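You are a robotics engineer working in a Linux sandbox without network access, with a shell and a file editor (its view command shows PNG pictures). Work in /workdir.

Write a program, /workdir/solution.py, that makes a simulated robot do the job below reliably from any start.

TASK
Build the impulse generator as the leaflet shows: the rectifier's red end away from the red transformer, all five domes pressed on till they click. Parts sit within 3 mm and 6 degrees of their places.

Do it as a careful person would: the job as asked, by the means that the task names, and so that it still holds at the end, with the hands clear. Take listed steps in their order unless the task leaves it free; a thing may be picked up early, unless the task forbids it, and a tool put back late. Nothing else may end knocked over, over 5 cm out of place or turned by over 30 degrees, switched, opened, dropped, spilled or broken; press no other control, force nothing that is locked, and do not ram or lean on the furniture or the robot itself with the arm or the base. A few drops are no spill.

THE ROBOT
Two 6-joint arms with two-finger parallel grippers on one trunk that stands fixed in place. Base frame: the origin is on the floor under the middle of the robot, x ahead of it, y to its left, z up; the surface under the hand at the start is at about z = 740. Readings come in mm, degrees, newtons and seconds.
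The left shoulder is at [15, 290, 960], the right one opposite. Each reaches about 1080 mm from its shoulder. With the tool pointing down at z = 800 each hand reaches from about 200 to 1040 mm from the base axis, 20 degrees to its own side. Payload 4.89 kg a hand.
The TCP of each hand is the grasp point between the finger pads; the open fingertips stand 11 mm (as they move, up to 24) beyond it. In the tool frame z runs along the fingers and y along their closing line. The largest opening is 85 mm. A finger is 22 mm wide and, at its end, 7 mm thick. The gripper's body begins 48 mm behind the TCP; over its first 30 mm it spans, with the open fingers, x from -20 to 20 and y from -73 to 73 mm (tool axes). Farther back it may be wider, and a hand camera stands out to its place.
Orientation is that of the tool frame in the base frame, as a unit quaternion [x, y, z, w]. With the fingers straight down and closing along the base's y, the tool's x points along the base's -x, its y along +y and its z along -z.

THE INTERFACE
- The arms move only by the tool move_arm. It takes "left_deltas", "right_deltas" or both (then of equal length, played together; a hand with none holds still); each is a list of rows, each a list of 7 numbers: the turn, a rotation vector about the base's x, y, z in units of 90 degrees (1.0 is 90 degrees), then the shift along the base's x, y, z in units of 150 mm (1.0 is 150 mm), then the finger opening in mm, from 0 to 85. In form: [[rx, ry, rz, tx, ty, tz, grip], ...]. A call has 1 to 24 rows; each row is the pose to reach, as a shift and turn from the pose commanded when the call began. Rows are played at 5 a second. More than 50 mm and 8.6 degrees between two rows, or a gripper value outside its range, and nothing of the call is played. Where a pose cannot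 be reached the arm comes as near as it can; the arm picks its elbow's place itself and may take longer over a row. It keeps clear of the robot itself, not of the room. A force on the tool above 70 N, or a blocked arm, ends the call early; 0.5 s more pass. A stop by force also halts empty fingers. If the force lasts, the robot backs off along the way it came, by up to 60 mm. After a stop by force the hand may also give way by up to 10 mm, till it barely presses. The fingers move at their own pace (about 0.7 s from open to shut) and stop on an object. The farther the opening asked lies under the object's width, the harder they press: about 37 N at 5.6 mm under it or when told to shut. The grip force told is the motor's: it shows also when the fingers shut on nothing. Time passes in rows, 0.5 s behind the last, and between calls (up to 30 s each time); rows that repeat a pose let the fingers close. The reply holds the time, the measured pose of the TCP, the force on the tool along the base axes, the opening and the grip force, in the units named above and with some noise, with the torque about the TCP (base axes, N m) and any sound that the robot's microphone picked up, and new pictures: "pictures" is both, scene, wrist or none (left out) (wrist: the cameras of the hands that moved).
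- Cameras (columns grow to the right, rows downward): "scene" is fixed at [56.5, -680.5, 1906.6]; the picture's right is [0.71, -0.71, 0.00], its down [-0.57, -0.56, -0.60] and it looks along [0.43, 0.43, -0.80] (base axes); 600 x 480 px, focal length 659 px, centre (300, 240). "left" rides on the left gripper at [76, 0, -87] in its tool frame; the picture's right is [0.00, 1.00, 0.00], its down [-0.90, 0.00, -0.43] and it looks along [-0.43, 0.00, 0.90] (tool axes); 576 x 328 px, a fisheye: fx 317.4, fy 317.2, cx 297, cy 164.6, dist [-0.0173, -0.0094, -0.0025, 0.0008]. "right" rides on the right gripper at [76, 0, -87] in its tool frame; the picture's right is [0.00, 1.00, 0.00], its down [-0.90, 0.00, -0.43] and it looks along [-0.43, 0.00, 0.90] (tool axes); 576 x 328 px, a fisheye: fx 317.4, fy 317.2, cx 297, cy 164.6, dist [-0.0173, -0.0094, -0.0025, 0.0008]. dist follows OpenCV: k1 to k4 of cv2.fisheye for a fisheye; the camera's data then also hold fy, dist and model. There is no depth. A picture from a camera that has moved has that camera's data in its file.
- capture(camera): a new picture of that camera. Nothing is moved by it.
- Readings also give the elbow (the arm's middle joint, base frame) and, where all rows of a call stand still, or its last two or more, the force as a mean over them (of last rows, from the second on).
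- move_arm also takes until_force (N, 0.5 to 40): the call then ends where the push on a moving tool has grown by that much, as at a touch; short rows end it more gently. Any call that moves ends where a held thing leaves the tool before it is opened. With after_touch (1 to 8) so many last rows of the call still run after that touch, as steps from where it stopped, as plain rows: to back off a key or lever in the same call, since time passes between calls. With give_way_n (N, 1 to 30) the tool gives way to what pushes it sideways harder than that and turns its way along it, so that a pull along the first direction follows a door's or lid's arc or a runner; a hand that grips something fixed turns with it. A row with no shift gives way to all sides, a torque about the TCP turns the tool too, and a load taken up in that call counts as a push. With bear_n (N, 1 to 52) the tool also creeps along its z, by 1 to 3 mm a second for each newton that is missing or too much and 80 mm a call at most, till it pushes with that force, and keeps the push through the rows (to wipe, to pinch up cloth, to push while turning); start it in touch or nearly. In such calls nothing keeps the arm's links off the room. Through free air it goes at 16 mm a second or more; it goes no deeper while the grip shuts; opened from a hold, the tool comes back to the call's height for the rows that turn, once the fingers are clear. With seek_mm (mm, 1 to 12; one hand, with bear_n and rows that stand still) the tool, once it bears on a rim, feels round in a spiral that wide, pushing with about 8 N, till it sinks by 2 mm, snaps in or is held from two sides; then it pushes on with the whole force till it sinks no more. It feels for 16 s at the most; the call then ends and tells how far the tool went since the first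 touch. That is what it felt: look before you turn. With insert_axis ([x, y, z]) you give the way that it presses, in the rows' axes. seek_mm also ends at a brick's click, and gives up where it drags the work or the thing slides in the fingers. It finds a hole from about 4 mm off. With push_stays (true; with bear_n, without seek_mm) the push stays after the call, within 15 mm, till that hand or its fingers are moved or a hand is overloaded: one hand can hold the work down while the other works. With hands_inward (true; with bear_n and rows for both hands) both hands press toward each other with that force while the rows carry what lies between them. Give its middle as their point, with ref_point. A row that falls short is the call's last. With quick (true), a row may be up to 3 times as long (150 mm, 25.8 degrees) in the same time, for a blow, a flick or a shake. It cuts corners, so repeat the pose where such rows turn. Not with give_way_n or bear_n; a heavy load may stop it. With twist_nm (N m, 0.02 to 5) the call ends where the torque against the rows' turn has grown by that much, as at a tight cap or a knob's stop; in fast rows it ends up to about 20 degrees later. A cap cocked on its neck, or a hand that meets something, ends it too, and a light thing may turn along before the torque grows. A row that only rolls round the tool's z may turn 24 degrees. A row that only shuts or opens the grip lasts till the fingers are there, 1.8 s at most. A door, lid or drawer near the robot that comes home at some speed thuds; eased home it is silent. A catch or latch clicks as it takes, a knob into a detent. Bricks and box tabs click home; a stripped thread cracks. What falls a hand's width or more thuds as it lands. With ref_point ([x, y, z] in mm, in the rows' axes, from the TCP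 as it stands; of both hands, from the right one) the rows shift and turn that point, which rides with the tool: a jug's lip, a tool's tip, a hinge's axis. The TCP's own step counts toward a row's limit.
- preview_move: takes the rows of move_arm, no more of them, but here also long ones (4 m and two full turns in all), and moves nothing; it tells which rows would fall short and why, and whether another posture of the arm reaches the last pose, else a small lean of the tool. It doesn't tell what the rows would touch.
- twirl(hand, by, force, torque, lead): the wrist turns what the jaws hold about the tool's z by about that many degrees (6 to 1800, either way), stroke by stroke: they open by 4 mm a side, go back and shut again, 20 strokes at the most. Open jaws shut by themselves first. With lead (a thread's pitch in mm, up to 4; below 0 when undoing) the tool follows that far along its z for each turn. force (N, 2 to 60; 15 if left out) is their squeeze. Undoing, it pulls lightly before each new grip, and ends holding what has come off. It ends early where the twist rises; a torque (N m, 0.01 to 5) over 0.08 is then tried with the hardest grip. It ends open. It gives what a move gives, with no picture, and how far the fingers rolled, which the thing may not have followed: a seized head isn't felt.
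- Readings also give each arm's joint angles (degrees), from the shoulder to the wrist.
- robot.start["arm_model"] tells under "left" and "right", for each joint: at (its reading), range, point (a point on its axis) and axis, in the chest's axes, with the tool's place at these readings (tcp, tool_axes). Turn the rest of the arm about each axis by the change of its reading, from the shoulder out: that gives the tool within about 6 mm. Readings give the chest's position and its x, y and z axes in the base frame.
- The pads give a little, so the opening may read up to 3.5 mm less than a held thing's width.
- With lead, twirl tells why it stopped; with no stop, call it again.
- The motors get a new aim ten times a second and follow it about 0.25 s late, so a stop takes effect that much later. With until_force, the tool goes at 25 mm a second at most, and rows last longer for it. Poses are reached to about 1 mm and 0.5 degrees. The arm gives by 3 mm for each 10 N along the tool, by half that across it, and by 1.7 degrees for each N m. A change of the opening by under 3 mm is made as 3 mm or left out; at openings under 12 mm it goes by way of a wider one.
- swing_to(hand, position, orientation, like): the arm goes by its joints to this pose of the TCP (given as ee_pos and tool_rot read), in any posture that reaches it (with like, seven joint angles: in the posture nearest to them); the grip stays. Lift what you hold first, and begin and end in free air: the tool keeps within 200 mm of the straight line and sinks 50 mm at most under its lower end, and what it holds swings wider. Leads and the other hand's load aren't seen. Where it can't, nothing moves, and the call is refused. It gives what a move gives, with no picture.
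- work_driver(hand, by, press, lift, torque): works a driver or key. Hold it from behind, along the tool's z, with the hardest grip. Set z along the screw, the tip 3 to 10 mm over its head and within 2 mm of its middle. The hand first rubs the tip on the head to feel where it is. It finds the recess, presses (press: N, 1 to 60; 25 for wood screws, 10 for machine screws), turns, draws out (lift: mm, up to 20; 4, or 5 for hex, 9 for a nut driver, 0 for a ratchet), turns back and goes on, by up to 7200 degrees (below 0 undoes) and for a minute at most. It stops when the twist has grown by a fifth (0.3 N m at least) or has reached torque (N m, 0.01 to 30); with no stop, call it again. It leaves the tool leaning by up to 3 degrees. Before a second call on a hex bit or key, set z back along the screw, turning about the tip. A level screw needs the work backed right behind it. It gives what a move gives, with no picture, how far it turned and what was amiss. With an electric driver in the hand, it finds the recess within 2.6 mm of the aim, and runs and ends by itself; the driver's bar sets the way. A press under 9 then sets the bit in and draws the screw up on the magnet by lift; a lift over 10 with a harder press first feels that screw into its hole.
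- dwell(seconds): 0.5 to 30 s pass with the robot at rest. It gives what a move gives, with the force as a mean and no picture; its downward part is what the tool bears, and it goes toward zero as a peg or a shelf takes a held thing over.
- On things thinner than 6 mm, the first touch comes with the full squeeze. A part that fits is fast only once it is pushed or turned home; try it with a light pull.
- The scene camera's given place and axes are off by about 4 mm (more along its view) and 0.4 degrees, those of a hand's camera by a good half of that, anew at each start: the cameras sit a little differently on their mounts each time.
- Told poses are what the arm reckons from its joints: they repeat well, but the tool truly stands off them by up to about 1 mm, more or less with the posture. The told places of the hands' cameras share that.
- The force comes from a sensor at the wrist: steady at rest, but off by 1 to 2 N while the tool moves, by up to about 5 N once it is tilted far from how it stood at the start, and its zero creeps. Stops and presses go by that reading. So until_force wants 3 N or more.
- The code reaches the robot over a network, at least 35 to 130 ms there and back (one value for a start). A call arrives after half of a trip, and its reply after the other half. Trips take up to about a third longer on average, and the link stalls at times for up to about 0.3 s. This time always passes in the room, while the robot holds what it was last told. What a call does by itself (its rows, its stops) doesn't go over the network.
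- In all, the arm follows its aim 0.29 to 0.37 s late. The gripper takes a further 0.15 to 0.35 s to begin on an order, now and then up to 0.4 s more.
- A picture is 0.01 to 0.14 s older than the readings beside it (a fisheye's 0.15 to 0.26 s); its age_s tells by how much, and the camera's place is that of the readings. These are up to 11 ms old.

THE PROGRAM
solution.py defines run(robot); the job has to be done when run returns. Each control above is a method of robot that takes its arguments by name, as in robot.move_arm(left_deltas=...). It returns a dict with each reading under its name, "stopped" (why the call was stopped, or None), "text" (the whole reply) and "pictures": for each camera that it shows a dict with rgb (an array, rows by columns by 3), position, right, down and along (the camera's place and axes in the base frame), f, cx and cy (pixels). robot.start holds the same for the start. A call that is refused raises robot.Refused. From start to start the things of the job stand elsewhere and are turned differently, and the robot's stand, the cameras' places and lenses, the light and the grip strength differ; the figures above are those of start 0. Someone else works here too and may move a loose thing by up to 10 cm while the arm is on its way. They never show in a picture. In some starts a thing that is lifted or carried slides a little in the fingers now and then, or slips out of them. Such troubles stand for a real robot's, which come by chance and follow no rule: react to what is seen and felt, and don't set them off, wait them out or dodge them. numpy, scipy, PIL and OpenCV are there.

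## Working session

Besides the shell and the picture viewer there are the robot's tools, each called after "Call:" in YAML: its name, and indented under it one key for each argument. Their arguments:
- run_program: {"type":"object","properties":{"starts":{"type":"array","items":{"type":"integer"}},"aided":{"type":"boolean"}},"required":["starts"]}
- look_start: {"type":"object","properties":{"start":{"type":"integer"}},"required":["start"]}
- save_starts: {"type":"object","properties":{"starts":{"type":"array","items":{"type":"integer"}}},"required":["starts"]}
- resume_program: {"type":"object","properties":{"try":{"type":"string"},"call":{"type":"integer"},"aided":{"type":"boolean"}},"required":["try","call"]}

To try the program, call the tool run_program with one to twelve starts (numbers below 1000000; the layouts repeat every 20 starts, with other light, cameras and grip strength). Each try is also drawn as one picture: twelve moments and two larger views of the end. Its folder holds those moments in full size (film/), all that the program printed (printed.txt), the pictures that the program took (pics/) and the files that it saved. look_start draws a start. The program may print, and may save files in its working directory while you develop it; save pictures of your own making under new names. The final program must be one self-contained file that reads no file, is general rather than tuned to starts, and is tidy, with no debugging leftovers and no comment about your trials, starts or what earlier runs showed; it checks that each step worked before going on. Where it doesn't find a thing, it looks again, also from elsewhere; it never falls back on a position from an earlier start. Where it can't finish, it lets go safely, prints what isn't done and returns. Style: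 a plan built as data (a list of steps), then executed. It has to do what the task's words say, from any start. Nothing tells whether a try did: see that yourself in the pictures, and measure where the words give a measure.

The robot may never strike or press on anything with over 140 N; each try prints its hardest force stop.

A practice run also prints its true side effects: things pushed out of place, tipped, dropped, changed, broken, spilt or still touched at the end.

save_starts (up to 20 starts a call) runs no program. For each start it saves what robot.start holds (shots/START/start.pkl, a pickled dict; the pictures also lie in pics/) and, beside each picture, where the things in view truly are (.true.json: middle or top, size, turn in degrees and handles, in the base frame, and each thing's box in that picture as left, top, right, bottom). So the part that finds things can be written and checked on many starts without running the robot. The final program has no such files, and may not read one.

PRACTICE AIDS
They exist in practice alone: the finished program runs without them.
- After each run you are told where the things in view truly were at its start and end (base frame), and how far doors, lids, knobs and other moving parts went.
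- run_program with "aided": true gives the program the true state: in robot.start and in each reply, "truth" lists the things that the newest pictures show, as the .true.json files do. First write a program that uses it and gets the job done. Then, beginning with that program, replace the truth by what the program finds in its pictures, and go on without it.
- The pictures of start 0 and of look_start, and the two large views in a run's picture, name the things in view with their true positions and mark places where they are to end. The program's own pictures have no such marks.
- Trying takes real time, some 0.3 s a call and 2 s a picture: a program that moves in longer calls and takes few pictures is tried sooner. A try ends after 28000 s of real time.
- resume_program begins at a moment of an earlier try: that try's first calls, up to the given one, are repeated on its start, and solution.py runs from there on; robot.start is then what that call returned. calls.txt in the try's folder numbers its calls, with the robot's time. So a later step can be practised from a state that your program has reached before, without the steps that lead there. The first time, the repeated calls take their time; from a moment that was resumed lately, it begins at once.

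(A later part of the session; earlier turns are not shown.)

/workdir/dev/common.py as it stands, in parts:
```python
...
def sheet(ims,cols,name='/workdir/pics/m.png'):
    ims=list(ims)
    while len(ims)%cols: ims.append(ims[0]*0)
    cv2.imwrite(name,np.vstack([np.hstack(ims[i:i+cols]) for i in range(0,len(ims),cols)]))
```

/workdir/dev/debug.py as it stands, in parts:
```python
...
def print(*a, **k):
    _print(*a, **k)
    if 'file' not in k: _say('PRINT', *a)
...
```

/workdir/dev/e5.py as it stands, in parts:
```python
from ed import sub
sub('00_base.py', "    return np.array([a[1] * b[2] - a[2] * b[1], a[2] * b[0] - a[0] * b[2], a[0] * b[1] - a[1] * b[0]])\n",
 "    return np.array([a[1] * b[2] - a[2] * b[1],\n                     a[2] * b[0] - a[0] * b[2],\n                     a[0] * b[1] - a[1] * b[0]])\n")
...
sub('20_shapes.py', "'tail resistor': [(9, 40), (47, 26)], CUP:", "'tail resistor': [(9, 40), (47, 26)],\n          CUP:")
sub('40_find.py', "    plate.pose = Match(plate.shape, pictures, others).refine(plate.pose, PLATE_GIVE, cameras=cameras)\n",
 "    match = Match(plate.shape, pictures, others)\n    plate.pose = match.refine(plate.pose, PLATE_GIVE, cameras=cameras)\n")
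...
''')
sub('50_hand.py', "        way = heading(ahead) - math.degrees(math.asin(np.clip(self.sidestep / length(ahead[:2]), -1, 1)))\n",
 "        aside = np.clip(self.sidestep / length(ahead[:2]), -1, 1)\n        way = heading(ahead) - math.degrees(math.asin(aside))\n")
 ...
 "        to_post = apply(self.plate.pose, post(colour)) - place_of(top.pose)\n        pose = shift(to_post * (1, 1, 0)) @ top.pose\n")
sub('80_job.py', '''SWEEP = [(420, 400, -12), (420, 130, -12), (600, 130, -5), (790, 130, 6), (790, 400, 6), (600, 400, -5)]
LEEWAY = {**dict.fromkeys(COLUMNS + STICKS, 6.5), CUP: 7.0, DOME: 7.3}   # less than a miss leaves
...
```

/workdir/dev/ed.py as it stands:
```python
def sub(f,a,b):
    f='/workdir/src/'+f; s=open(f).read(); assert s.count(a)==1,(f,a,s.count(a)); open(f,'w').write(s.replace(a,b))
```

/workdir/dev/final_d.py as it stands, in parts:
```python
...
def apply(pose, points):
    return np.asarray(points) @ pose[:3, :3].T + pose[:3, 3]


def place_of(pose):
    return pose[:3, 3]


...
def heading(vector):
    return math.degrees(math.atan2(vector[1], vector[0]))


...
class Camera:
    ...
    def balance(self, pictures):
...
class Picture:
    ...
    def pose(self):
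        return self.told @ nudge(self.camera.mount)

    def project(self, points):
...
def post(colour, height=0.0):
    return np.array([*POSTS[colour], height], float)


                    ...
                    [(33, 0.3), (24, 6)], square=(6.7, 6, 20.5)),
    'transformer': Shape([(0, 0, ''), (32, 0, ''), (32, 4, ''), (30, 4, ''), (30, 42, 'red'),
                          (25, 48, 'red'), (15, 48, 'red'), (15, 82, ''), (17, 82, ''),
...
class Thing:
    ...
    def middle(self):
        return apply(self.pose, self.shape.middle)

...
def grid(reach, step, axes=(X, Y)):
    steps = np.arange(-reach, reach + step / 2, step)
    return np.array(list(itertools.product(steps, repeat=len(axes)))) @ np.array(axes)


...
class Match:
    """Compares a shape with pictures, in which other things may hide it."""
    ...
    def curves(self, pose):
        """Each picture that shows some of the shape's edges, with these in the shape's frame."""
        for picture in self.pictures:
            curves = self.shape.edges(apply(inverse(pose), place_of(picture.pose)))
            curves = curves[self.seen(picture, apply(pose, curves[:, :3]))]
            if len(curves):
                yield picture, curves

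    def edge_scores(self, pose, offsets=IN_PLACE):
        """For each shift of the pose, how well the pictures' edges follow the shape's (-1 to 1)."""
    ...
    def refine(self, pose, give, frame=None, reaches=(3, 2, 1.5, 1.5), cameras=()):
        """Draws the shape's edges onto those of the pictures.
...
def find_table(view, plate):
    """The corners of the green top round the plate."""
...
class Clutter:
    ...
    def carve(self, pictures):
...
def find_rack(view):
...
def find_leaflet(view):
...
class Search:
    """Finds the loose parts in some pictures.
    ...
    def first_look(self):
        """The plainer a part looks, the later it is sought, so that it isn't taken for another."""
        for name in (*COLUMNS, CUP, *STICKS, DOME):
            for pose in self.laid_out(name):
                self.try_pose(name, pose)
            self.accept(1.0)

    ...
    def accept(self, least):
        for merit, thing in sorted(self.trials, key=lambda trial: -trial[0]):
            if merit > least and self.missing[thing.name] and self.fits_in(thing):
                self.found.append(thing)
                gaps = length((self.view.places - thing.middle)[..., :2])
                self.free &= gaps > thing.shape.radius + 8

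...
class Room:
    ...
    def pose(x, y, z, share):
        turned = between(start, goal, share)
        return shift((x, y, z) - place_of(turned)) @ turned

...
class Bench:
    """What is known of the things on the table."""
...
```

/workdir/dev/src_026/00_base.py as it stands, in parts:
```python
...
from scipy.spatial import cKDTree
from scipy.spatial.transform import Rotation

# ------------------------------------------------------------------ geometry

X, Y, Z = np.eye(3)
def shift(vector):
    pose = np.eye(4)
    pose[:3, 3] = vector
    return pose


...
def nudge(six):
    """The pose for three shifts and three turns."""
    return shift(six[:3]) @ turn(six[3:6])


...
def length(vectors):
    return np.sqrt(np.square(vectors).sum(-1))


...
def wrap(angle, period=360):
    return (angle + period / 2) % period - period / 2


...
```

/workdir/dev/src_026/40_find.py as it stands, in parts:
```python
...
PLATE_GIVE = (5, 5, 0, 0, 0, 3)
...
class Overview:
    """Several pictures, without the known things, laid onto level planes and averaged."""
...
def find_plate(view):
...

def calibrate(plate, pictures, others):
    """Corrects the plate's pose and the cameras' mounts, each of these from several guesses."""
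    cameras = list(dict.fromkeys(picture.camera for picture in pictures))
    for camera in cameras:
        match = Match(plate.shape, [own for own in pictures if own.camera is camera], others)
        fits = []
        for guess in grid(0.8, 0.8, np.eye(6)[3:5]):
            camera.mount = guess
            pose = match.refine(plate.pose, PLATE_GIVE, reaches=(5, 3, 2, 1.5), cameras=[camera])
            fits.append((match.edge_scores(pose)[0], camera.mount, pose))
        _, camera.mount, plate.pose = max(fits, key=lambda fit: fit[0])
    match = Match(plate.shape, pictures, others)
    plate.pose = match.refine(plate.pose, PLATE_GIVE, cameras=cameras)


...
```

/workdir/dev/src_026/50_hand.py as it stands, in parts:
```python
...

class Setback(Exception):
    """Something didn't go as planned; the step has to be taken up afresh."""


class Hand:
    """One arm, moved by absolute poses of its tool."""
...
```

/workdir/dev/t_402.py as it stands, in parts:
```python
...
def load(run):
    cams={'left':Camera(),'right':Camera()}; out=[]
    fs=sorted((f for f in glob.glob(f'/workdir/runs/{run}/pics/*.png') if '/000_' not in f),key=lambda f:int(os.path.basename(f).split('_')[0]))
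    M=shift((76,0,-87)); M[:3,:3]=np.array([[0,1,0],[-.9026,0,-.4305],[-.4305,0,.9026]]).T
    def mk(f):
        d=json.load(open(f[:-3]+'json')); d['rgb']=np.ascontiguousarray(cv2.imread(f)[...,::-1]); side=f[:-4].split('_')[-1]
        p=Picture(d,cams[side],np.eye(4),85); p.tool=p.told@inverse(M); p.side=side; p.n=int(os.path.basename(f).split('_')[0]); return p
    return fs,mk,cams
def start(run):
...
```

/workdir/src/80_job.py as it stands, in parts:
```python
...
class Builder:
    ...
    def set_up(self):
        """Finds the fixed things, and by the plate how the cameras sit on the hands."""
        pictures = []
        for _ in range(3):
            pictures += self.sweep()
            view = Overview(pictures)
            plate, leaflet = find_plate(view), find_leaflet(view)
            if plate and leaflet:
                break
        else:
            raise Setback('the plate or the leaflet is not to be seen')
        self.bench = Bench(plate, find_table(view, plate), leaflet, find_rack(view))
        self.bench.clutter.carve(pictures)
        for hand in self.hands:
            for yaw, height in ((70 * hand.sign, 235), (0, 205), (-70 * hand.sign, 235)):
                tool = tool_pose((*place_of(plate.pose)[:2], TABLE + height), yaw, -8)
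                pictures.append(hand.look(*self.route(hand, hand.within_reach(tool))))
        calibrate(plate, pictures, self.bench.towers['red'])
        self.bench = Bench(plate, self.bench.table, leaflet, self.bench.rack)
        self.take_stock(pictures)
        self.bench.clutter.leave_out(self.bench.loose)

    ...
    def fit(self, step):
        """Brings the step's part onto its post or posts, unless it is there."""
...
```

View /workdir/runs/027_start423/film.png

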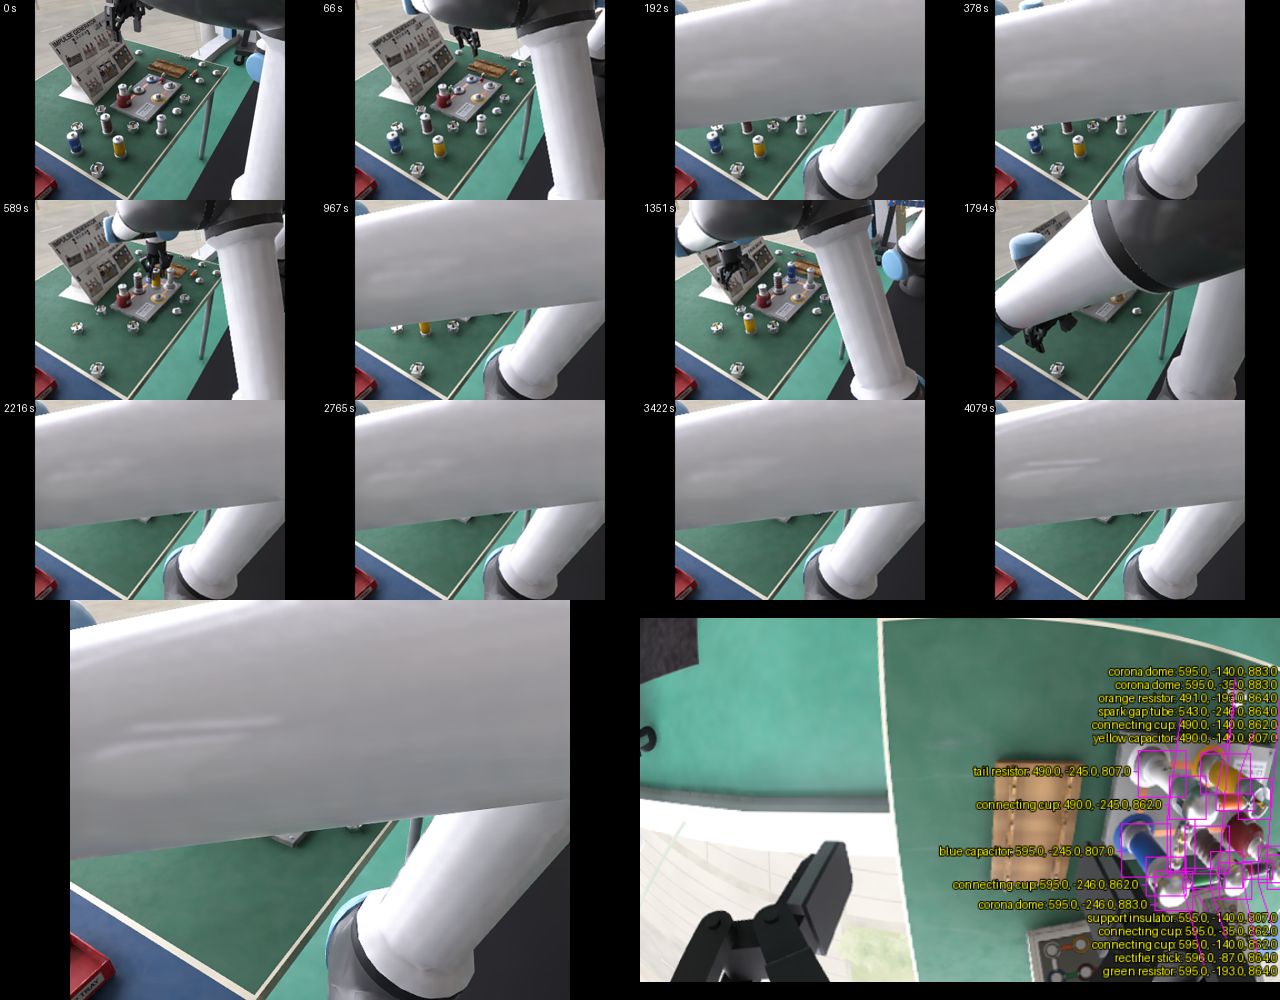

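```bash
cd /workdir/dev; cat > t_423.py <<'E'
from t_402 import *
b,B,P,fs,mk=start('027_start423')
print(place_of(B.plate.pose),heading(B.plate.pose[:3,0]),B.table.ravel())
for p in (P[0],P[6]): print(p.side,p.camera.mount.round(2),p.camera.gains,p.data['f'],Match(B.plate.shape,[q for q in P if q.side==p.side],B.towers['red']).edge_scores(B.plate.pose))
S=Search(P,B); S.first_look()
for m,t in sorted(S.trials,key=lambda x:(x[1].name,-x[0])):
    if m>.6: print(t.name,round(m,2),t.middle.round(1),t in S.found)
ims=[]
for p in (P[1],P[7],P[13],P[16]):
    im=np.ascontiguousarray(p.data['rgb'][...,::-1])
    for _,c in Match(B.plate.shape,[p]).curves(B.plate.pose):
        for u in p.project(apply(B.plate.pose,c[:,:3])): im[int(round(u[1])),int(round(u[0]))]=(255,0,255)
    ims.append(im)
ims+=[cv2.imread(f'../runs/027_start423/pics/{n}.png') for n in ('234_left','242_left')]
sheet(ims,2)
E
python t_423.py
```

```text
[ 544.83000985 -140.02756639  754.        ] -0.01815706239863551 [ 324. -568. 1107.  287.]
left [-4.71 -7.87 -0.41  0.25  0.27 -0.18] [0.9954604 1.        0.9628146] 317.4 [0.33159232]
right [ 2.17  4.19 -3.75 -0.47  0.02  0.05] [1.0015745  1.         0.95252085] 317.4 [0.87346474]
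blue capacitor 1.13 [569.5 246.6 787. ] True
blue capacitor 0.67 [985.4 423.7 787. ] False
connecting cup 0.99 [ 389.  -193.7  757. ] False
connecting cup 0.72 [645.6 171.9 757. ] False
connecting cup 0.62 [476.1  60.8 757. ] False
connecting cup 0.6 [447.4 272.  757. ] False
corona dome 1.13 [ 348.8 -472.8  752. ] True
corona dome 1.07 [ 822.2 -453.8  752. ] True
corona dome 0.99 [ 447.  -513.9  752. ] False
corona dome 0.87 [ 392.1 -363.2  752. ] False
corona dome 0.72 [ 377.6 -109.6  752. ] False
corona dome 0.71 [466.8  56.4 752. ] False
corona dome 0.68 [650.9 173.7 752. ] False
corona dome 0.67 [644.6  47.  752. ] False
green resistor 0.78 [ 622.5 -108.5  761.4] False
orange resistor 1.09 [ 448.9 -404.9  749.1] True
rectifier stick 0.78 [ 552.6 -277.4  763.3] False
rectifier stick 0.63 [1064.8 -189.7  749.5] False
spark gap tube 1.13 [ 554.6 -545.8  753.6] True
spark gap tube 0.64 [1070.6  242.2  749.4] False
spark gap tube 0.6 [1069.3  264.2  748.3] False
support insulator 1.24 [538.1 120.6 787. ] True
tail resistor 0.87 [363.9  21.6 787. ] False
yellow capacitor 1.3 [428.9 181.5 787. ] True
yellow capacitor 0.67 [538.1 120.6 787. ] False
yellow capacitor 0.6 [569.5 246.6 787. ] False
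```

View /workdir/pics/m.png

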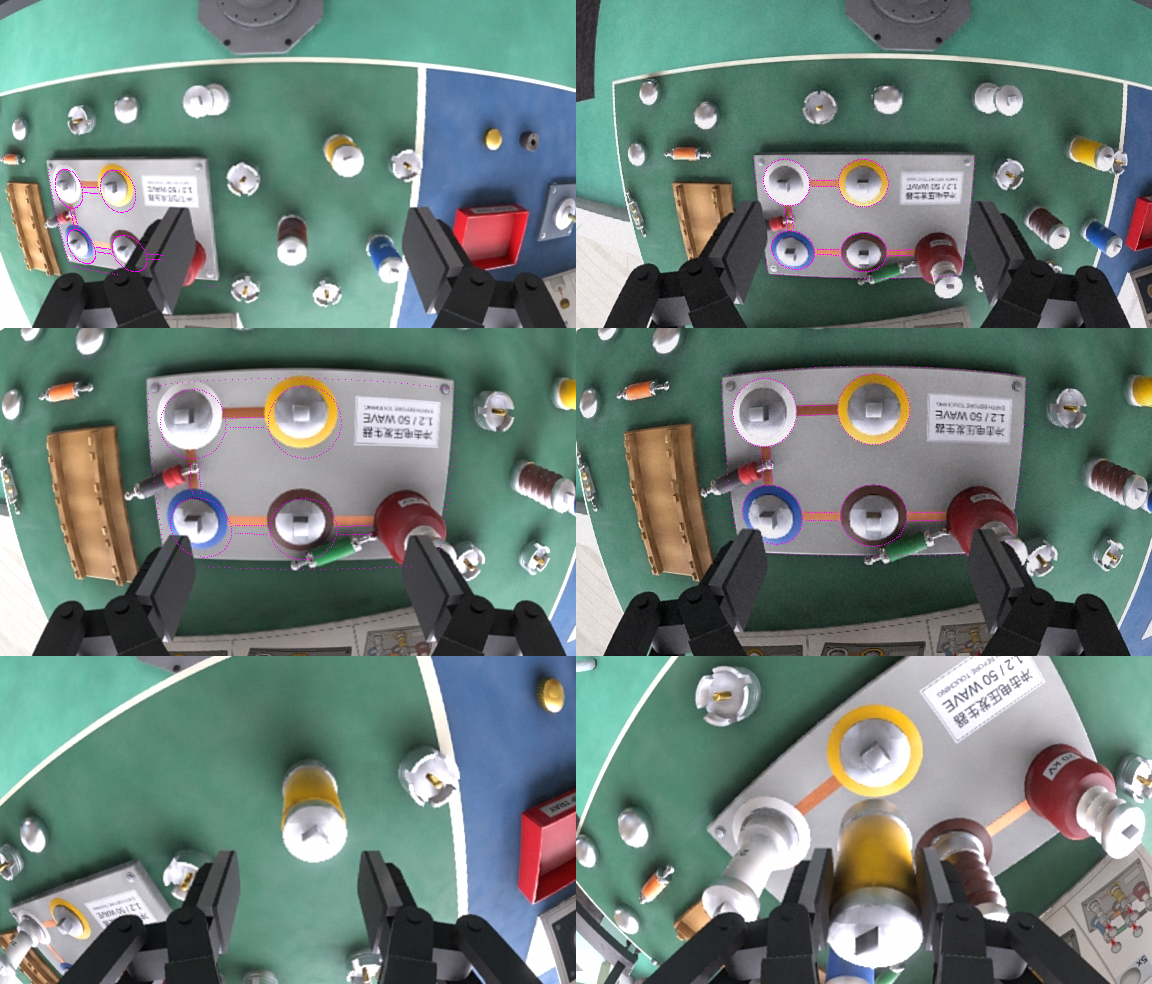

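```bash
cd /workdir/dev; python - <<'E'
from ed import sub
old=open('../src/40_find.py').read().split('def calibrate(')[1].split('\n\n\n')[0]
sub('40_find.py','def calibrate('+old,'''def fit_mount(camera, match, plate):
    """Corrects a camera's mount and the plate's pose, from ever wider guesses till they fit."""
    offsets, fits = grid(12, 1.5), []
    for spread in (0.8, 2.0):
        for guess in grid(spread, 0.8, np.eye(6)[3:5]):
            camera.mount = guess
            pose = shift(offsets[match.edge_scores(plate.pose, offsets).argmax()]) @ plate.pose
            pose = match.refine(pose, PLATE_GIVE, reaches=(5, 3, 2, 1.5), cameras=[camera])
            fits.append((match.edge_scores(pose)[0], camera.mount, pose))
        score, camera.mount, plate.pose = max(fits, key=lambda fit: fit[0])
        if score > 0.7:
            return
    if score < 0.5:
        raise Setback('a camera cannot be brought into line with the plate')


def calibrate(plate, pictures, others):
    """Corrects the plate's pose and the cameras' mounts, one by one and then together."""
    cameras = list(dict.fromkeys(picture.camera for picture in pictures))
    for camera in cameras:
        own = [picture for picture in pictures if picture.camera is camera]
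        fit_mount(camera, Match(plate.shape, own, others), plate)
    match = Match(plate.shape, pictures, others)
    plate.pose = match.refine(plate.pose, PLATE_GIVE, cameras=cameras)''')
cls='''class Setback(Exception):
    """Something didn't go as planned; the step has to be taken up afresh."""


'''
sub('50_hand.py',cls,'')
sub('00_base.py','''import Rotation

''','''import Rotation


'''+cls)
E
cat > t_cal2.py <<'E'
from t_402 import *
for run in sys.argv[1:]:
    rng=np.random.default_rng(int(run[-3:])); out=[]; ref=None
    for k in range(2):
        fs,mk,cams=load(run); P=[mk(f) for f in fs[:18]]
        cams['left'].balance(P[:6]); cams['right'].balance(P[6:12])
        if k:
            err={s:nudge(rng.normal(size=6)*(3,3,3,.4,.4,.4)) for s in cams}
            for p,r in zip(P,ref): p.told=r@err[p.side]
        plate=find_plate(Overview(P[:12])); others=[Thing('transformer',plate.pose@shift(post('red')))]; t=time.process_time()
        try: calibrate(plate,P,others)
        except Setback as x: out.append('FAIL')
        sc=[Match(plate.shape,[q for q in P if q.side==s],others).edge_scores(plate.pose)[0] for s in cams]
        out.append(f'{sc[0]:.2f} {sc[1]:.2f} {time.process_time()-t:.0f}s')
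        if k: out.append('dev %.1f'%max(length(place_of(p.pose-r)) for p,r in zip(P,ref)))
        else: ref=[p.pose for p in P]; out.append(f'{wrap(place_of(plate.pose)[:2]-(45,10),50).round(1)} |')
    print(run[-3:],*out,flush=True)
E
R=($(ls ../runs | grep -E '^02[4-7]')); python -c "import common"; (python t_cal2.py ${R[@]:0:15} > a1.txt 2>&1 & python t_cal2.py ${R[@]:15} > a2.txt 2>&1; wait); cat a1.txt a2.txt
```

```text
400 0.87 0.88 4s [0.4 0.9] | 0.87 0.88 4s dev 0.2
401 0.82 0.86 3s [-0.3  0.1] | 0.81 0.86 3s dev 0.1
402 0.86 0.87 3s [-0.3 -0.5] | 0.86 0.87 3s dev 0.1
403 0.86 0.84 3s [-0.2 -0.3] | 0.86 0.84 3s dev 0.1
404 0.87 0.91 4s [0.1 0.1] | 0.86 0.91 4s dev 0.2
405 0.87 0.86 3s [ 0.1 -0.7] | 0.87 0.86 4s dev 0.2
406 0.87 0.89 4s [-0.  -0.3] | 0.87 0.89 4s dev 0.2
407 0.92 0.92 4s [-0.4  0.1] | 0.92 0.92 4s dev 0.1
408 0.86 0.89 4s [ 0.1 -0.1] | 0.86 0.89 3s dev 0.2
409 0.82 0.85 4s [ 0.5 -0.4] | 0.82 0.85 3s dev 0.1
410 0.87 0.87 4s [0.3 0.4] | 0.87 0.87 4s dev 0.2
411 0.84 0.83 4s [0.4 0.1] | 0.84 0.83 5s dev 0.2
412 0.81 0.85 4s [ 0.4 -1.2] | 0.81 0.85 4s dev 0.1
413 0.79 0.88 4s [ 0.5 -0.1] | 0.79 0.88 4s dev 0.2
412 0.81 0.85 4s [ 0.5 -1.1] | 0.81 0.85 4s dev 0.1
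414 0.84 0.85 4s [ 1.3 -0.3] | 0.85 0.85 4s dev 0.1
415 0.90 0.88 4s [ 0.8 -0.1] | 0.90 0.88 3s dev 0.2
416 0.91 0.91 3s [ 0.1 -0.3] | 0.91 0.91 4s dev 0.1
417 0.85 0.85 4s [-0.3 -0.8] | 0.85 0.85 3s dev 0.2
418 0.90 0.88 3s [ 0.3 -0.9] | 0.90 0.88 3s dev 0.2
419 0.86 0.88 4s [-0.3  0.7] | 0.85 0.88 4s dev 0.1
422 0.85 0.86 4s [ 0.3 -0.2] | 0.85 0.86 4s dev 0.1
420 0.87 0.91 4s [-0.1 -0.6] | 0.87 0.91 4s dev 0.2
421 0.83 0.88 4s [-0.   0.1] | 0.83 0.88 3s dev 0.1
423 0.85 0.87 3s [0. 0.] | 0.85 0.87 3s dev 0.2
424 0.85 0.89 4s [-0.2 -0.9] | 0.85 0.89 4s dev 0.1
425 0.87 0.87 4s [-0.  -0.6] | 0.87 0.87 4s dev 0.1
426 0.84 0.87 4s [-0.7 -0.3] | 0.84 0.87 6s dev 0.1
427 0.92 0.91 4s [ 0.3 -0.5] | 0.92 0.91 4s dev 0.1
428 0.85 0.88 4s [ 0.3 -0.1] | 0.85 0.88 4s dev 0.1
```

```bash
cd /workdir/dev; cat > t_cal3.py <<'E'
from t_402 import *
for run in sys.argv[1:]:
    fs,mk,cams=load(run); P=[mk(f) for f in fs[:18]]
    cams['left'].balance(P[:6]); cams['right'].balance(P[6:12])
    v=Overview(P[:12]); plate=find_plate(v); a=find_table(v,plate),find_leaflet(v),find_rack(v)
    calibrate(plate,P,[Thing('transformer',plate.pose@shift(post('red')))])
    v=Overview(P); b=find_table(v,plate),find_leaflet(v),find_rack(v)
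    d=lambda s,t:t and s and f'{length(place_of(s.pose-t.pose)):.1f}mm {wrap(heading(s.pose[:3,0])-heading(t.pose[:3,0]),180):.1f}d {Match(s.shape,P).edge_scores(s.pose)[0]:.2f}>{Match(s.shape,P).edge_scores(t.pose)[0]:.2f}'
    B=Bench(plate,*b); B.clutter.carve(P); S=Search(P,B); S.first_look(); n=len(S.found); S.accept(.72)
    print(run[-3:],(b[0]-a[0]).ravel(),'leaflet',d(a[1],b[1]),'rack',d(a[2],b[2]),n,len(S.found),flush=True)
E
R=($(ls ../runs | grep -E '^02[4-7]')); (python t_cal3.py ${R[@]:4:11} > a1.txt 2>&1 & python t_cal3.py ${R[@]:15:10} > a2.txt 2>&1; wait); cat a1.txt a2.txt
```

```text
404 [6. 0. 0. 0.] leaflet 3.7mm -0.5d 0.55>0.85 rack 5.2mm -0.6d 0.53>0.71 17 18
405 [ 0. -3.  0.  3.] leaflet 0.2mm 0.1d 0.87>0.87 rack 1.7mm -0.0d 0.71>0.76 16 18
406 [3. 0. 0. 0.] leaflet 4.2mm -0.5d 0.47>0.88 rack 3.8mm -0.6d 0.66>0.80 18 18
407 [3. 3. 0. 3.] leaflet 2.7mm 0.0d 0.83>0.92 rack 2.9mm -0.1d 0.67>0.79 18 18
408 [ 0. -3.  0. -3.] leaflet 0.4mm 0.2d 0.90>0.91 rack 2.4mm 0.1d 0.70>0.79 18 18
409 [3. 0. 0. 6.] leaflet 3.3mm -0.3d 0.74>0.86 rack 2.9mm 0.2d 0.70>0.79 14 18
410 [6. 0. 0. 6.] leaflet 2.7mm -0.6d 0.72>0.89 rack 4.3mm 0.0d 0.53>0.79 18 18
411 [3. 0. 0. 0.] leaflet 3.2mm -0.1d 0.69>0.85 rack 2.3mm -1.2d 0.71>0.80 18 18
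412 [ 3. -3.  0.  3.] leaflet 1.6mm -0.2d 0.77>0.81 rack 5.3mm -0.0d 0.36>0.76 18 18
413 [3. 0. 0. 3.] leaflet 2.6mm 0.1d 0.74>0.85 rack 1.6mm 0.2d 0.79>0.82 13 18
412 [ 3. -3.  0.  3.] leaflet 1.8mm -0.2d 0.75>0.81 rack 3.6mm 0.5d 0.52>0.75 18 18
414 [0. 0. 0. 0.] leaflet 0.7mm -0.2d 0.82>0.83 rack 2.5mm -0.7d 0.73>0.81 16 18
415 [0. 0. 0. 3.] leaflet 2.7mm -0.2d 0.71>0.87 rack 2.3mm -0.0d 0.71>0.76 18 18
416 [-3.  0.  0.  3.] leaflet 2.1mm -0.1d 0.80>0.92 rack 1.5mm 0.4d 0.77>0.78 18 18
417 [ 0.  0.  0. -3.] leaflet 1.7mm 0.0d 0.91>0.93 rack 1.5mm 0.0d 0.73>0.76 18 18
418 [3. 0. 0. 0.] leaflet 1.6mm 0.4d 0.80>0.83 rack 2.6mm -0.0d 0.70>0.78 18 18
419 [ 0.  3.  0. -3.] leaflet 4.8mm 0.1d 0.80>0.93 rack 2.3mm -0.1d 0.70>0.76 18 18
422 [0. 0. 0. 6.] leaflet 2.2mm 0.4d 0.83>0.90 rack 1.4mm 0.1d 0.73>0.79 18 18
420 [3. 0. 0. 3.] leaflet 1.7mm -0.1d 0.90>0.91 rack 1.5mm 0.1d 0.71>0.75 16 18
421 [ 3. -3.  0.  0.] leaflet 2.9mm 0.1d 0.77>0.86 rack 3.6mm -0.0d 0.54>0.79 18 18
423 [6. 0. 0. 3.] leaflet 6.4mm -0.3d 0.28>0.85 rack 6.2mm -0.3d 0.57>0.83 17 18
```

```bash
cd /workdir/dev; python - <<'E'
from ed import sub
sub('80_job.py','''        self.bench = Bench(plate, self.bench.table, leaflet, self.bench.rack)
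''','''        view = Overview(pictures)
        leaflet = find_leaflet(view) or leaflet
        self.bench = Bench(plate, find_table(view, plate), leaflet, find_rack(view))
''')
sub('80_job.py','''"""Finds the fixed things, and by the plate how the cameras sit on the hands."""''','''"""Finds the fixed things, by the plate how the cameras sit, then everything exactly."""''')
E
cd ..; python - <<'E'
p='src/00_base.py'; s=open(p).read(); open(p,'w').write(s.rstrip('\n')+'\n\n\n')
p='src/10_picture.py'; s=open(p).read(); open(p,'w').write(s.rstrip('\n')+'\n\n\n')
import glob
for p in sorted(glob.glob('src/*.py'))[:-1]:
    s=open(p).read(); open(p,'w').write(s.strip('\n')+'\n\n\n')
E
bash dev/mk.sh final; python dev/lint.py; awk 'length>100' src/*.py; diff dev/final_d.py solution.py; cp solution.py dev/final_e.py; rm -rf dev/src_028; cp -r src dev/src_028
```

```text
unused globals set()
unused methods set()
unused attrs set()
unused in hides {'eye'}
17a18,22
> 
> class Setback(Exception):
>     """Something didn't go as planned; the step has to be taken up afresh."""
> 
> 
183d187
< 
291a296
> 
837a843,858
> def fit_mount(camera, match, plate):
>     """Corrects a camera's mount and the plate's pose, from ever wider guesses till they fit."""
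>     offsets, fits = grid(12, 1.5), []
>     for spread in (0.8, 2.0):
>         for guess in grid(spread, 0.8, np.eye(6)[3:5]):
>             camera.mount = guess
>             pose = shift(offsets[match.edge_scores(plate.pose, offsets).argmax()]) @ plate.pose
>             pose = match.refine(pose, PLATE_GIVE, reaches=(5, 3, 2, 1.5), cameras=[camera])
>             fits.append((match.edge_scores(pose)[0], camera.mount, pose))
>         score, camera.mount, plate.pose = max(fits, key=lambda fit: fit[0])
>         if score > 0.7:
>             return
>     if score < 0.5:
>         raise Setback('a camera cannot be brought into line with the plate')
> 
> 
839c860
<     """Corrects the plate's pose and the cameras' mounts, each of these from several guesses."""
---
>     """Corrects the plate's pose and the cameras' mounts, one by one and then together."""
842,848c863,864
<         match = Match(plate.shape, [own for own in pictures if own.camera is camera], others)
<         fits = []
<         for guess in grid(0.8, 0.8, np.eye(6)[3:5]):
<             camera.mount = guess
<             pose = match.refine(plate.pose, PLATE_GIVE, reaches=(5, 3, 2, 1.5), cameras=[camera])
<             fits.append((match.edge_scores(pose)[0], camera.mount, pose))
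<         _, camera.mount, plate.pose = max(fits, key=lambda fit: fit[0])
---
>         own = [picture for picture in pictures if picture.camera is camera]
>         fit_mount(camera, Match(plate.shape, own, others), plate)
1130a1147,1148
> 
> 
1137,1140d1154
< class Setback(Exception):
<     """Something didn't go as planned; the step has to be taken up afresh."""
< 
< 
1645a1660
> 
1730c1745
<         """Finds the fixed things, and by the plate how the cameras sit on the hands."""
---
>         """Finds the fixed things, by the plate how the cameras sit, then everything exactly."""
1747c1762,1764
<         self.bench = Bench(plate, self.bench.table, leaflet, self.bench.rack)
---
>         view = Overview(pictures)
>         leaflet = find_leaflet(view) or leaflet
>         self.bench = Bench(plate, find_table(view, plate), leaflet, find_rack(view))
```

Call:
run_program:
  starts: [423,429,430,431,432,433]

```text
start 423: the program ran to its end; ended at 1238 s after 534 calls; force stops 0; side effects: none; picture: runs/028_start423/film.png
truly, at the start (base frame, mm): support insulator middle [548.0, 124.0, 787.0], turned 92.0 degrees; blue capacitor middle [579.0, 249.0, 787.0], turned -101.0 degrees; tail resistor middle [373.0, 24.0, 787.0], turned -76.0 degrees; yellow capacitor middle [438.0, 184.0, 787.0], turned 108.0 degrees; connecting cup middle [389.0, -194.0, 757.0], turned 170.0 degrees; connecting cup middle [649.0, 53.0, 757.0], turned 167.0 degrees; connecting cup middle [477.0, 61.0, 757.0], turned 94.0 degrees; connecting cup middle [656.0, 175.0, 757.0], turned 109.0 degrees; connecting cup middle [457.0, 275.0, 757.0], turned -115.0 degrees; rectifier stick middle [553.0, -277.0, 763.0], turned 110.0 degrees; green resistor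 middle [624.0, -107.0, 763.0], turned 113.0 degrees; spark gap tube middle [555.0, -547.0, 749.0], turned -166.0 degrees; orange resistor middle [449.0, -405.0, 749.0], turned 88.0 degrees; corona dome middle [448.0, -514.0, 752.0], turned -37.0 degrees; corona dome middle [823.0, -453.0, 752.0], turned -84.0 degrees; corona dome middle [394.0, -363.0, 752.0], turned -143.0 degrees
truly, at the end (base frame, mm): support insulator middle [595.0, -140.0, 807.0], turned 90.0 degrees; blue capacitor middle [595.0, -245.0, 807.0], turned -180.0 degrees; tail resistor middle [490.0, -245.0, 807.0], turned -90.0 degrees; yellow capacitor middle [490.0, -140.0, 807.0], turned 92.0 degrees; connecting cup middle [595.0, -35.0, 862.0], turned -179.0 degrees; connecting cup middle [490.0, -140.0, 862.0], turned 180.0 degrees; connecting cup middle [595.0, -140.0, 862.0], turned 90.0 degrees; connecting cup middle [595.0, -245.0, 862.0], turned 91.0 degrees; connecting cup middle [490.0, -245.0, 862.0], turned 180.0 degrees; rectifier stick middle [596.0, -88.0, 864.0], turned -90.0 degrees; green resistor middle [595.0, -192.0, 864.0], turned 90.0 degrees; spark gap tube middle [543.0, -246.0, 864.0], turned 180.0 degrees; orange resistor middle [490.0, -193.0, 864.0], turned -90.0 degrees; corona dome middle [595.0, -35.0, 883.0], turned 12.0 degrees; corona dome middle [595.0, -245.0, 883.0], turned -104.0 degrees; corona dome middle [490.0, -245.0, 883.0], turned -153.0 degrees
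fit the spark gap tube at blue and white: the fingers missed the spark gap tube
The impulse generator is built.

start 429: the program ran to its end; ended at 1284 s after 533 calls; force stops 0; side effects: none; picture: runs/028_start429/film.png
truly, at the start (base frame, mm): support insulator middle [786.0, -137.0, 787.0], turned -105.0 degrees; blue capacitor middle [502.0, 259.0, 787.0], turned 41.0 degrees; tail resistor middle [766.0, 34.0, 787.0], turned -162.0 degrees; yellow capacitor middle [487.0, 170.0, 787.0], turned 141.0 degrees; connecting cup middle [469.0, -53.0, 757.0], turned 156.0 degrees; connecting cup middle [660.0, 103.0, 757.0], turned -161.0 degrees; connecting cup middle [469.0, 54.0, 757.0], turned -57.0 degrees; connecting cup middle [549.0, 90.0, 757.0], turned -87.0 degrees; connecting cup middle [609.0, 286.0, 757.0], turned -157.0 degrees; rectifier stick middle [715.0, -390.0, 766.0], turned -90.0 degrees; green resistor middle [713.0, -532.0, 749.0], turned -93.0 degrees; spark gap tube middle [539.0, -329.0, 749.0], turned -6.0 degrees; orange resistor middle [652.0, -237.0, 763.0], turned -104.0 degrees; corona dome middle [949.0, -486.0, 752.0], turned 22.0 degrees; corona dome middle [862.0, -378.0, 752.0], turned -39.0 degrees; corona dome middle [543.0, -459.0, 752.0], turned -56.0 degrees
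truly, at the end (base frame, mm): support insulator middle [695.0, -140.0, 807.0], turned -90.0 degrees; blue capacitor middle [695.0, -245.0, 807.0], turned 1.0 degrees; tail resistor middle [590.0, -245.0, 807.0], turned 180.0 degrees; yellow capacitor middle [590.0, -140.0, 807.0], turned 88.0 degrees; connecting cup middle [590.0, -140.0, 862.0], turned 178.0 degrees; connecting cup middle [590.0, -245.0, 862.0], turned -180.0 degrees; connecting cup middle [695.0, -140.0, 862.0], turned -90.0 degrees; connecting cup middle [695.0, -245.0, 862.0], turned -90.0 degrees; connecting cup middle [695.0, -35.0, 862.0], turned -180.0 degrees; rectifier stick middle [696.0, -89.0, 864.0], turned -90.0 degrees; green resistor middle [696.0, -192.0, 864.0], turned 90.0 degrees; spark gap tube middle [643.0, -245.0, 864.0], turned 0.0 degrees; orange resistor middle [590.0, -193.0, 864.0], turned -90.0 degrees; corona dome middle [590.0, -140.0, 883.0], turned 42.0 degrees; corona dome middle [590.0, -245.0, 883.0], turned -29.0 degrees; corona dome middle [695.0, -245.0, 883.0], turned -36.0 degrees
fit the support insulator at brown: the left arm was stopped: stopped in row 24 (left hand): the held thing left the tool; the commanded pose is now the measured one
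fit the spark gap tube at blue and white: the right arm was stopped: stopped in row 7 (right hand): the held thing left the tool; the commanded pose is now the measured one
The impulse generator is built.

start 430: the program ran to its end; ended at 1393 s after 562 calls; force stops 0; side effects: none; picture: runs/028_start430/film.png
truly, at the start (base frame, mm): support insulator middle [786.0, 220.0, 787.0], turned 97.0 degrees; blue capacitor middle [387.0, 228.0, 787.0], turned 102.0 degrees; tail resistor middle [593.0, 360.0, 787.0], turned 58.0 degrees; yellow capacitor middle [370.0, 329.0, 787.0], turned 66.0 degrees; connecting cup middle [408.0, 125.0, 757.0], turned 97.0 degrees; connecting cup middle [613.0, 257.0, 757.0], turned -4.0 degrees; connecting cup middle [474.0, 303.0, 757.0], turned -174.0 degrees; connecting cup middle [372.0, 3.0, 757.0], turned 118.0 degrees; connecting cup middle [477.0, 233.0, 757.0], turned -84.0 degrees; rectifier stick middle [541.0, 64.0, 763.0], turned -100.0 degrees; green resistor middle [587.0, -261.0, 757.0], turned 151.0 degrees; spark gap tube middle [605.0, -44.0, 763.0], turned -154.0 degrees; orange resistor middle [354.0, -255.0, 749.0], turned -120.0 degrees; corona dome middle [656.0, -154.0, 752.0], turned -177.0 degrees; corona dome middle [428.0, -339.0, 752.0], turned 85.0 degrees; corona dome middle [756.0, -354.0, 752.0], turned -81.0 degrees
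truly, at the end (base frame, mm): support insulator middle [595.0, 10.0, 807.0], turned 90.0 degrees; blue capacitor middle [595.0, -95.0, 807.0], turned 90.0 degrees; tail resistor middle [490.0, -95.0, 807.0], turned -2.0 degrees; yellow capacitor middle [490.0, 10.0, 807.0], turned -1.0 degrees; connecting cup middle [595.0, 10.0, 862.0], turned 89.0 degrees; connecting cup middle [490.0, 9.0, 862.0], turned -1.0 degrees; connecting cup middle [490.0, -95.0, 862.0], turned 179.0 degrees; connecting cup middle [595.0, -95.0, 862.0], turned 90.0 degrees; connecting cup middle [595.0, 115.0, 862.0], turned -88.0 degrees; rectifier stick middle [595.0, 63.0, 864.0], turned -90.0 degrees; green resistor middle [595.0, -43.0, 864.0], turned 90.0 degrees; spark gap tube middle [543.0, -95.0, 864.0], turned 180.0 degrees; orange resistor middle [490.0, -43.0, 864.0], turned -90.0 degrees; corona dome middle [490.0, 9.0, 883.0], turned 113.0 degrees; corona dome middle [595.0, 115.0, 883.0], turned 135.0 degrees; corona dome middle [490.0, -95.0, 883.0], turned -52.0 degrees
fit the support insulator at brown: the left arm was stopped: stopped in row 9 (left hand): the held thing left the tool; the commanded pose is now the measured one
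fit the corona dome at brown: the right arm was stopped: stopped in row 5 (right hand): the held thing left the tool; the commanded pose is now the measured one
The impulse generator is built.

start 431: the program ran to its end; ended at 1168 s after 509 calls; force stops 0; side effects: none; picture: runs/028_start431/film.png
truly, at the start (base frame, mm): support insulator middle [778.0, 104.0, 787.0], turned 158.0 degrees; blue capacitor middle [891.0, 423.0, 787.0], turned -25.0 degrees; tail resistor middle [646.0, 319.0, 787.0], turned -130.0 degrees; yellow capacitor middle [501.0, 152.0, 787.0], turned 145.0 degrees; connecting cup middle [548.0, 327.0, 757.0], turned -146.0 degrees; connecting cup middle [515.0, 429.0, 757.0], turned -159.0 degrees; connecting cup middle [474.0, 242.0, 757.0], turned 108.0 degrees; connecting cup middle [784.0, 355.0, 757.0], turned -168.0 degrees; connecting cup middle [644.0, 411.0, 757.0], turned 68.0 degrees; rectifier stick middle [771.0, -27.0, 753.0], turned 36.0 degrees; green resistor middle [586.0, 17.0, 763.0], turned -156.0 degrees; spark gap tube middle [755.0, -84.0, 758.0], turned 9.0 degrees; orange resistor middle [570.0, -343.0, 749.0], turned -24.0 degrees; corona dome middle [830.0, -302.0, 752.0], turned -57.0 degrees; corona dome middle [752.0, -299.0, 752.0], turned 151.0 degrees; corona dome middle [463.0, 32.0, 752.0], turned 138.0 degrees
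truly, at the end (base frame, mm): support insulator middle [695.0, 60.0, 807.0], turned 180.0 degrees; blue capacitor middle [695.0, -45.0, 807.0], turned -90.0 degrees; tail resistor middle [590.0, -45.0, 807.0], turned -179.0 degrees; yellow capacitor middle [590.0, 60.0, 807.0], turned -179.0 degrees; connecting cup middle [696.0, -45.0, 862.0], turned 180.0 degrees; connecting cup middle [695.0, 165.0, 862.0], turned -180.0 degrees; connecting cup middle [695.0, 60.0, 862.0], turned 91.0 degrees; connecting cup middle [590.0, 60.0, 862.0], turned 180.0 degrees; connecting cup middle [590.0, -45.0, 862.0], turned 0.0 degrees; rectifier stick middle [695.0, 113.0, 864.0], turned -90.0 degrees; green resistor middle [696.0, 7.0, 864.0], turned -90.0 degrees; spark gap tube middle [643.0, -45.0, 864.0], turned 0.0 degrees; orange resistor middle [590.0, 8.0, 864.0], turned 90.0 degrees; corona dome middle [590.0, 60.0, 883.0], turned -6.0 degrees; corona dome middle [590.0, -45.0, 883.0], turned -159.0 degrees; corona dome middle [695.0, 165.0, 883.0], turned 138.0 degrees
fit the tail resistor at white: the left arm was stopped: stopped in row 7 (left hand): the held thing left the tool; the commanded pose is now the measured one
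The impulse generator is built.

start 432: the program ran to its end; ended at 2638 s after 994 calls; force stops 0; side effects: none; picture: runs/028_start432/film.png
truly, at the start (base frame, mm): support insulator middle [783.0, 51.0, 787.0], turned 34.0 degrees; blue capacitor middle [755.0, 259.0, 787.0], turned 171.0 degrees; tail resistor middle [833.0, 298.0, 787.0], turned 64.0 degrees; yellow capacitor middle [616.0, 388.0, 787.0], turned -178.0 degrees; connecting cup middle [590.0, 274.0, 757.0], turned -96.0 degrees; connecting cup middle [499.0, 245.0, 757.0], turned -12.0 degrees; connecting cup middle [683.0, 240.0, 757.0], turned -130.0 degrees; connecting cup middle [463.0, 9.0, 757.0], turned -44.0 degrees; connecting cup middle [512.0, 141.0, 757.0], turned -172.0 degrees; rectifier stick middle [568.0, -279.0, 749.0], turned -91.0 degrees; green resistor middle [601.0, -170.0, 749.0], turned -174.0 degrees; spark gap tube middle [664.0, -68.0, 763.0], turned 61.0 degrees; orange resistor middle [640.0, 21.0, 765.0], turned 179.0 degrees; corona dome middle [579.0, -374.0, 752.0], turned 132.0 degrees; corona dome middle [735.0, -342.0, 752.0], turned -108.0 degrees; corona dome middle [443.0, -146.0, 752.0], turned -46.0 degrees
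truly, at the end (base frame, mm): support insulator middle [695.0, 10.0, 807.0], turned 0.0 degrees; blue capacitor middle [695.0, -95.0, 807.0], turned -178.0 degrees; tail resistor middle [590.0, -95.0, 807.0], turned 2.0 degrees; yellow capacitor middle [590.0, 10.0, 807.0], turned -180.0 degrees; connecting cup middle [590.0, 10.0, 862.0], turned -89.0 degrees; connecting cup middle [695.0, 115.0, 862.0], turned 0.0 degrees; connecting cup middle [590.0, -95.0, 862.0], turned 179.0 degrees; connecting cup middle [695.0, -95.0, 862.0], turned -89.0 degrees; connecting cup middle [695.0, 10.0, 862.0], turned 178.0 degrees; rectifier stick middle [696.0, 63.0, 864.0], turned -90.0 degrees; green resistor middle [694.0, -43.0, 864.0], turned 90.0 degrees; spark gap tube middle [643.0, -95.0, 864.0], turned 0.0 degrees; orange resistor middle [590.0, -42.0, 864.0], turned -90.0 degrees; corona dome middle [695.0, -95.0, 883.0], turned 173.0 degrees; corona dome middle [590.0, -95.0, 883.0], turned -84.0 degrees; corona dome middle [695.0, 10.0, 883.0], turned -6.0 degrees
fit the connecting cup at blue: the right arm was stopped: stopped in row 5 (right hand): the held thing left the tool; the commanded pose is now the measured one
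fit the corona dome at blue: the left arm was stopped: stopped in row 7 (left hand): the held thing left the tool; the commanded pose is now the measured one
fit the corona dome at yellow: the corona dome does not sit as it should
fit the corona dome at yellow: the corona dome is not where it was
fit the corona dome at yellow: the corona dome is not where it was
fit the corona dome at yellow: the corona dome cannot be gripped
fit the corona dome at yellow: the corona dome cannot be gripped
fit the corona dome at yellow: the corona dome cannot be gripped
fit the corona dome at yellow: the corona dome cannot be gripped
fit the corona dome at yellow: the corona dome cannot be gripped
fit the corona dome at yellow: the corona dome cannot be gripped
fit the corona dome at yellow: the corona dome cannot be gripped
Stopping: the step was tried ten times. Not done:
  fit the corona dome at yellow
  press the corona dome at yellow

start 433: the program ran to its end; ended at 1077 s after 461 calls; force stops 0; side effects: none; picture: runs/028_start433/film.png
truly, at the start (base frame, mm): support insulator middle [639.0, 284.0, 787.0], turned -94.0 degrees; blue capacitor middle [462.0, 263.0, 787.0], turned 46.0 degrees; tail resistor middle [805.0, 270.0, 787.0], turned 77.0 degrees; yellow capacitor middle [713.0, -27.0, 787.0], turned -81.0 degrees; connecting cup middle [551.0, 277.0, 757.0], turned 20.0 degrees; connecting cup middle [498.0, 88.0, 757.0], turned 159.0 degrees; connecting cup middle [437.0, -100.0, 757.0], turned 87.0 degrees; connecting cup middle [713.0, 203.0, 757.0], turned -41.0 degrees; connecting cup middle [606.0, 178.0, 757.0], turned 136.0 degrees; rectifier stick middle [466.0, -195.0, 753.0], turned -11.0 degrees; green resistor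 middle [517.0, -362.0, 753.0], turned 22.0 degrees; spark gap tube middle [704.0, -205.0, 758.0], turned -175.0 degrees; orange resistor middle [593.0, -460.0, 749.0], turned 3.0 degrees; corona dome middle [642.0, -523.0, 752.0], turned 146.0 degrees; corona dome middle [420.0, -275.0, 752.0], turned 89.0 degrees; corona dome middle [902.0, -431.0, 752.0], turned 50.0 degrees
truly, at the end (base frame, mm): support insulator middle [645.0, -140.0, 807.0], turned -90.0 degrees; blue capacitor middle [645.0, -245.0, 807.0], turned 0.0 degrees; tail resistor middle [540.0, -245.0, 807.0], turned 0.0 degrees; yellow capacitor middle [540.0, -140.0, 807.0], turned -89.0 degrees; connecting cup middle [645.0, -140.0, 862.0], turned 0.0 degrees; connecting cup middle [645.0, -245.0, 862.0], turned 90.0 degrees; connecting cup middle [645.0, -35.0, 862.0], turned 90.0 degrees; connecting cup middle [540.0, -140.0, 862.0], turned -91.0 degrees; connecting cup middle [540.0, -246.0, 862.0], turned 90.0 degrees; rectifier stick middle [645.0, -87.0, 864.0], turned -90.0 degrees; green resistor middle [644.0, -192.0, 864.0], turned 90.0 degrees; spark gap tube middle [593.0, -246.0, 864.0], turned -180.0 degrees; orange resistor middle [540.0, -193.0, 864.0], turned 90.0 degrees; corona dome middle [645.0, -245.0, 883.0], turned 167.0 degrees; corona dome middle [645.0, -35.0, 883.0], turned 109.0 degrees; corona dome middle [540.0, -140.0, 883.0], turned 0.0 degrees
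The impulse generator is built.
```

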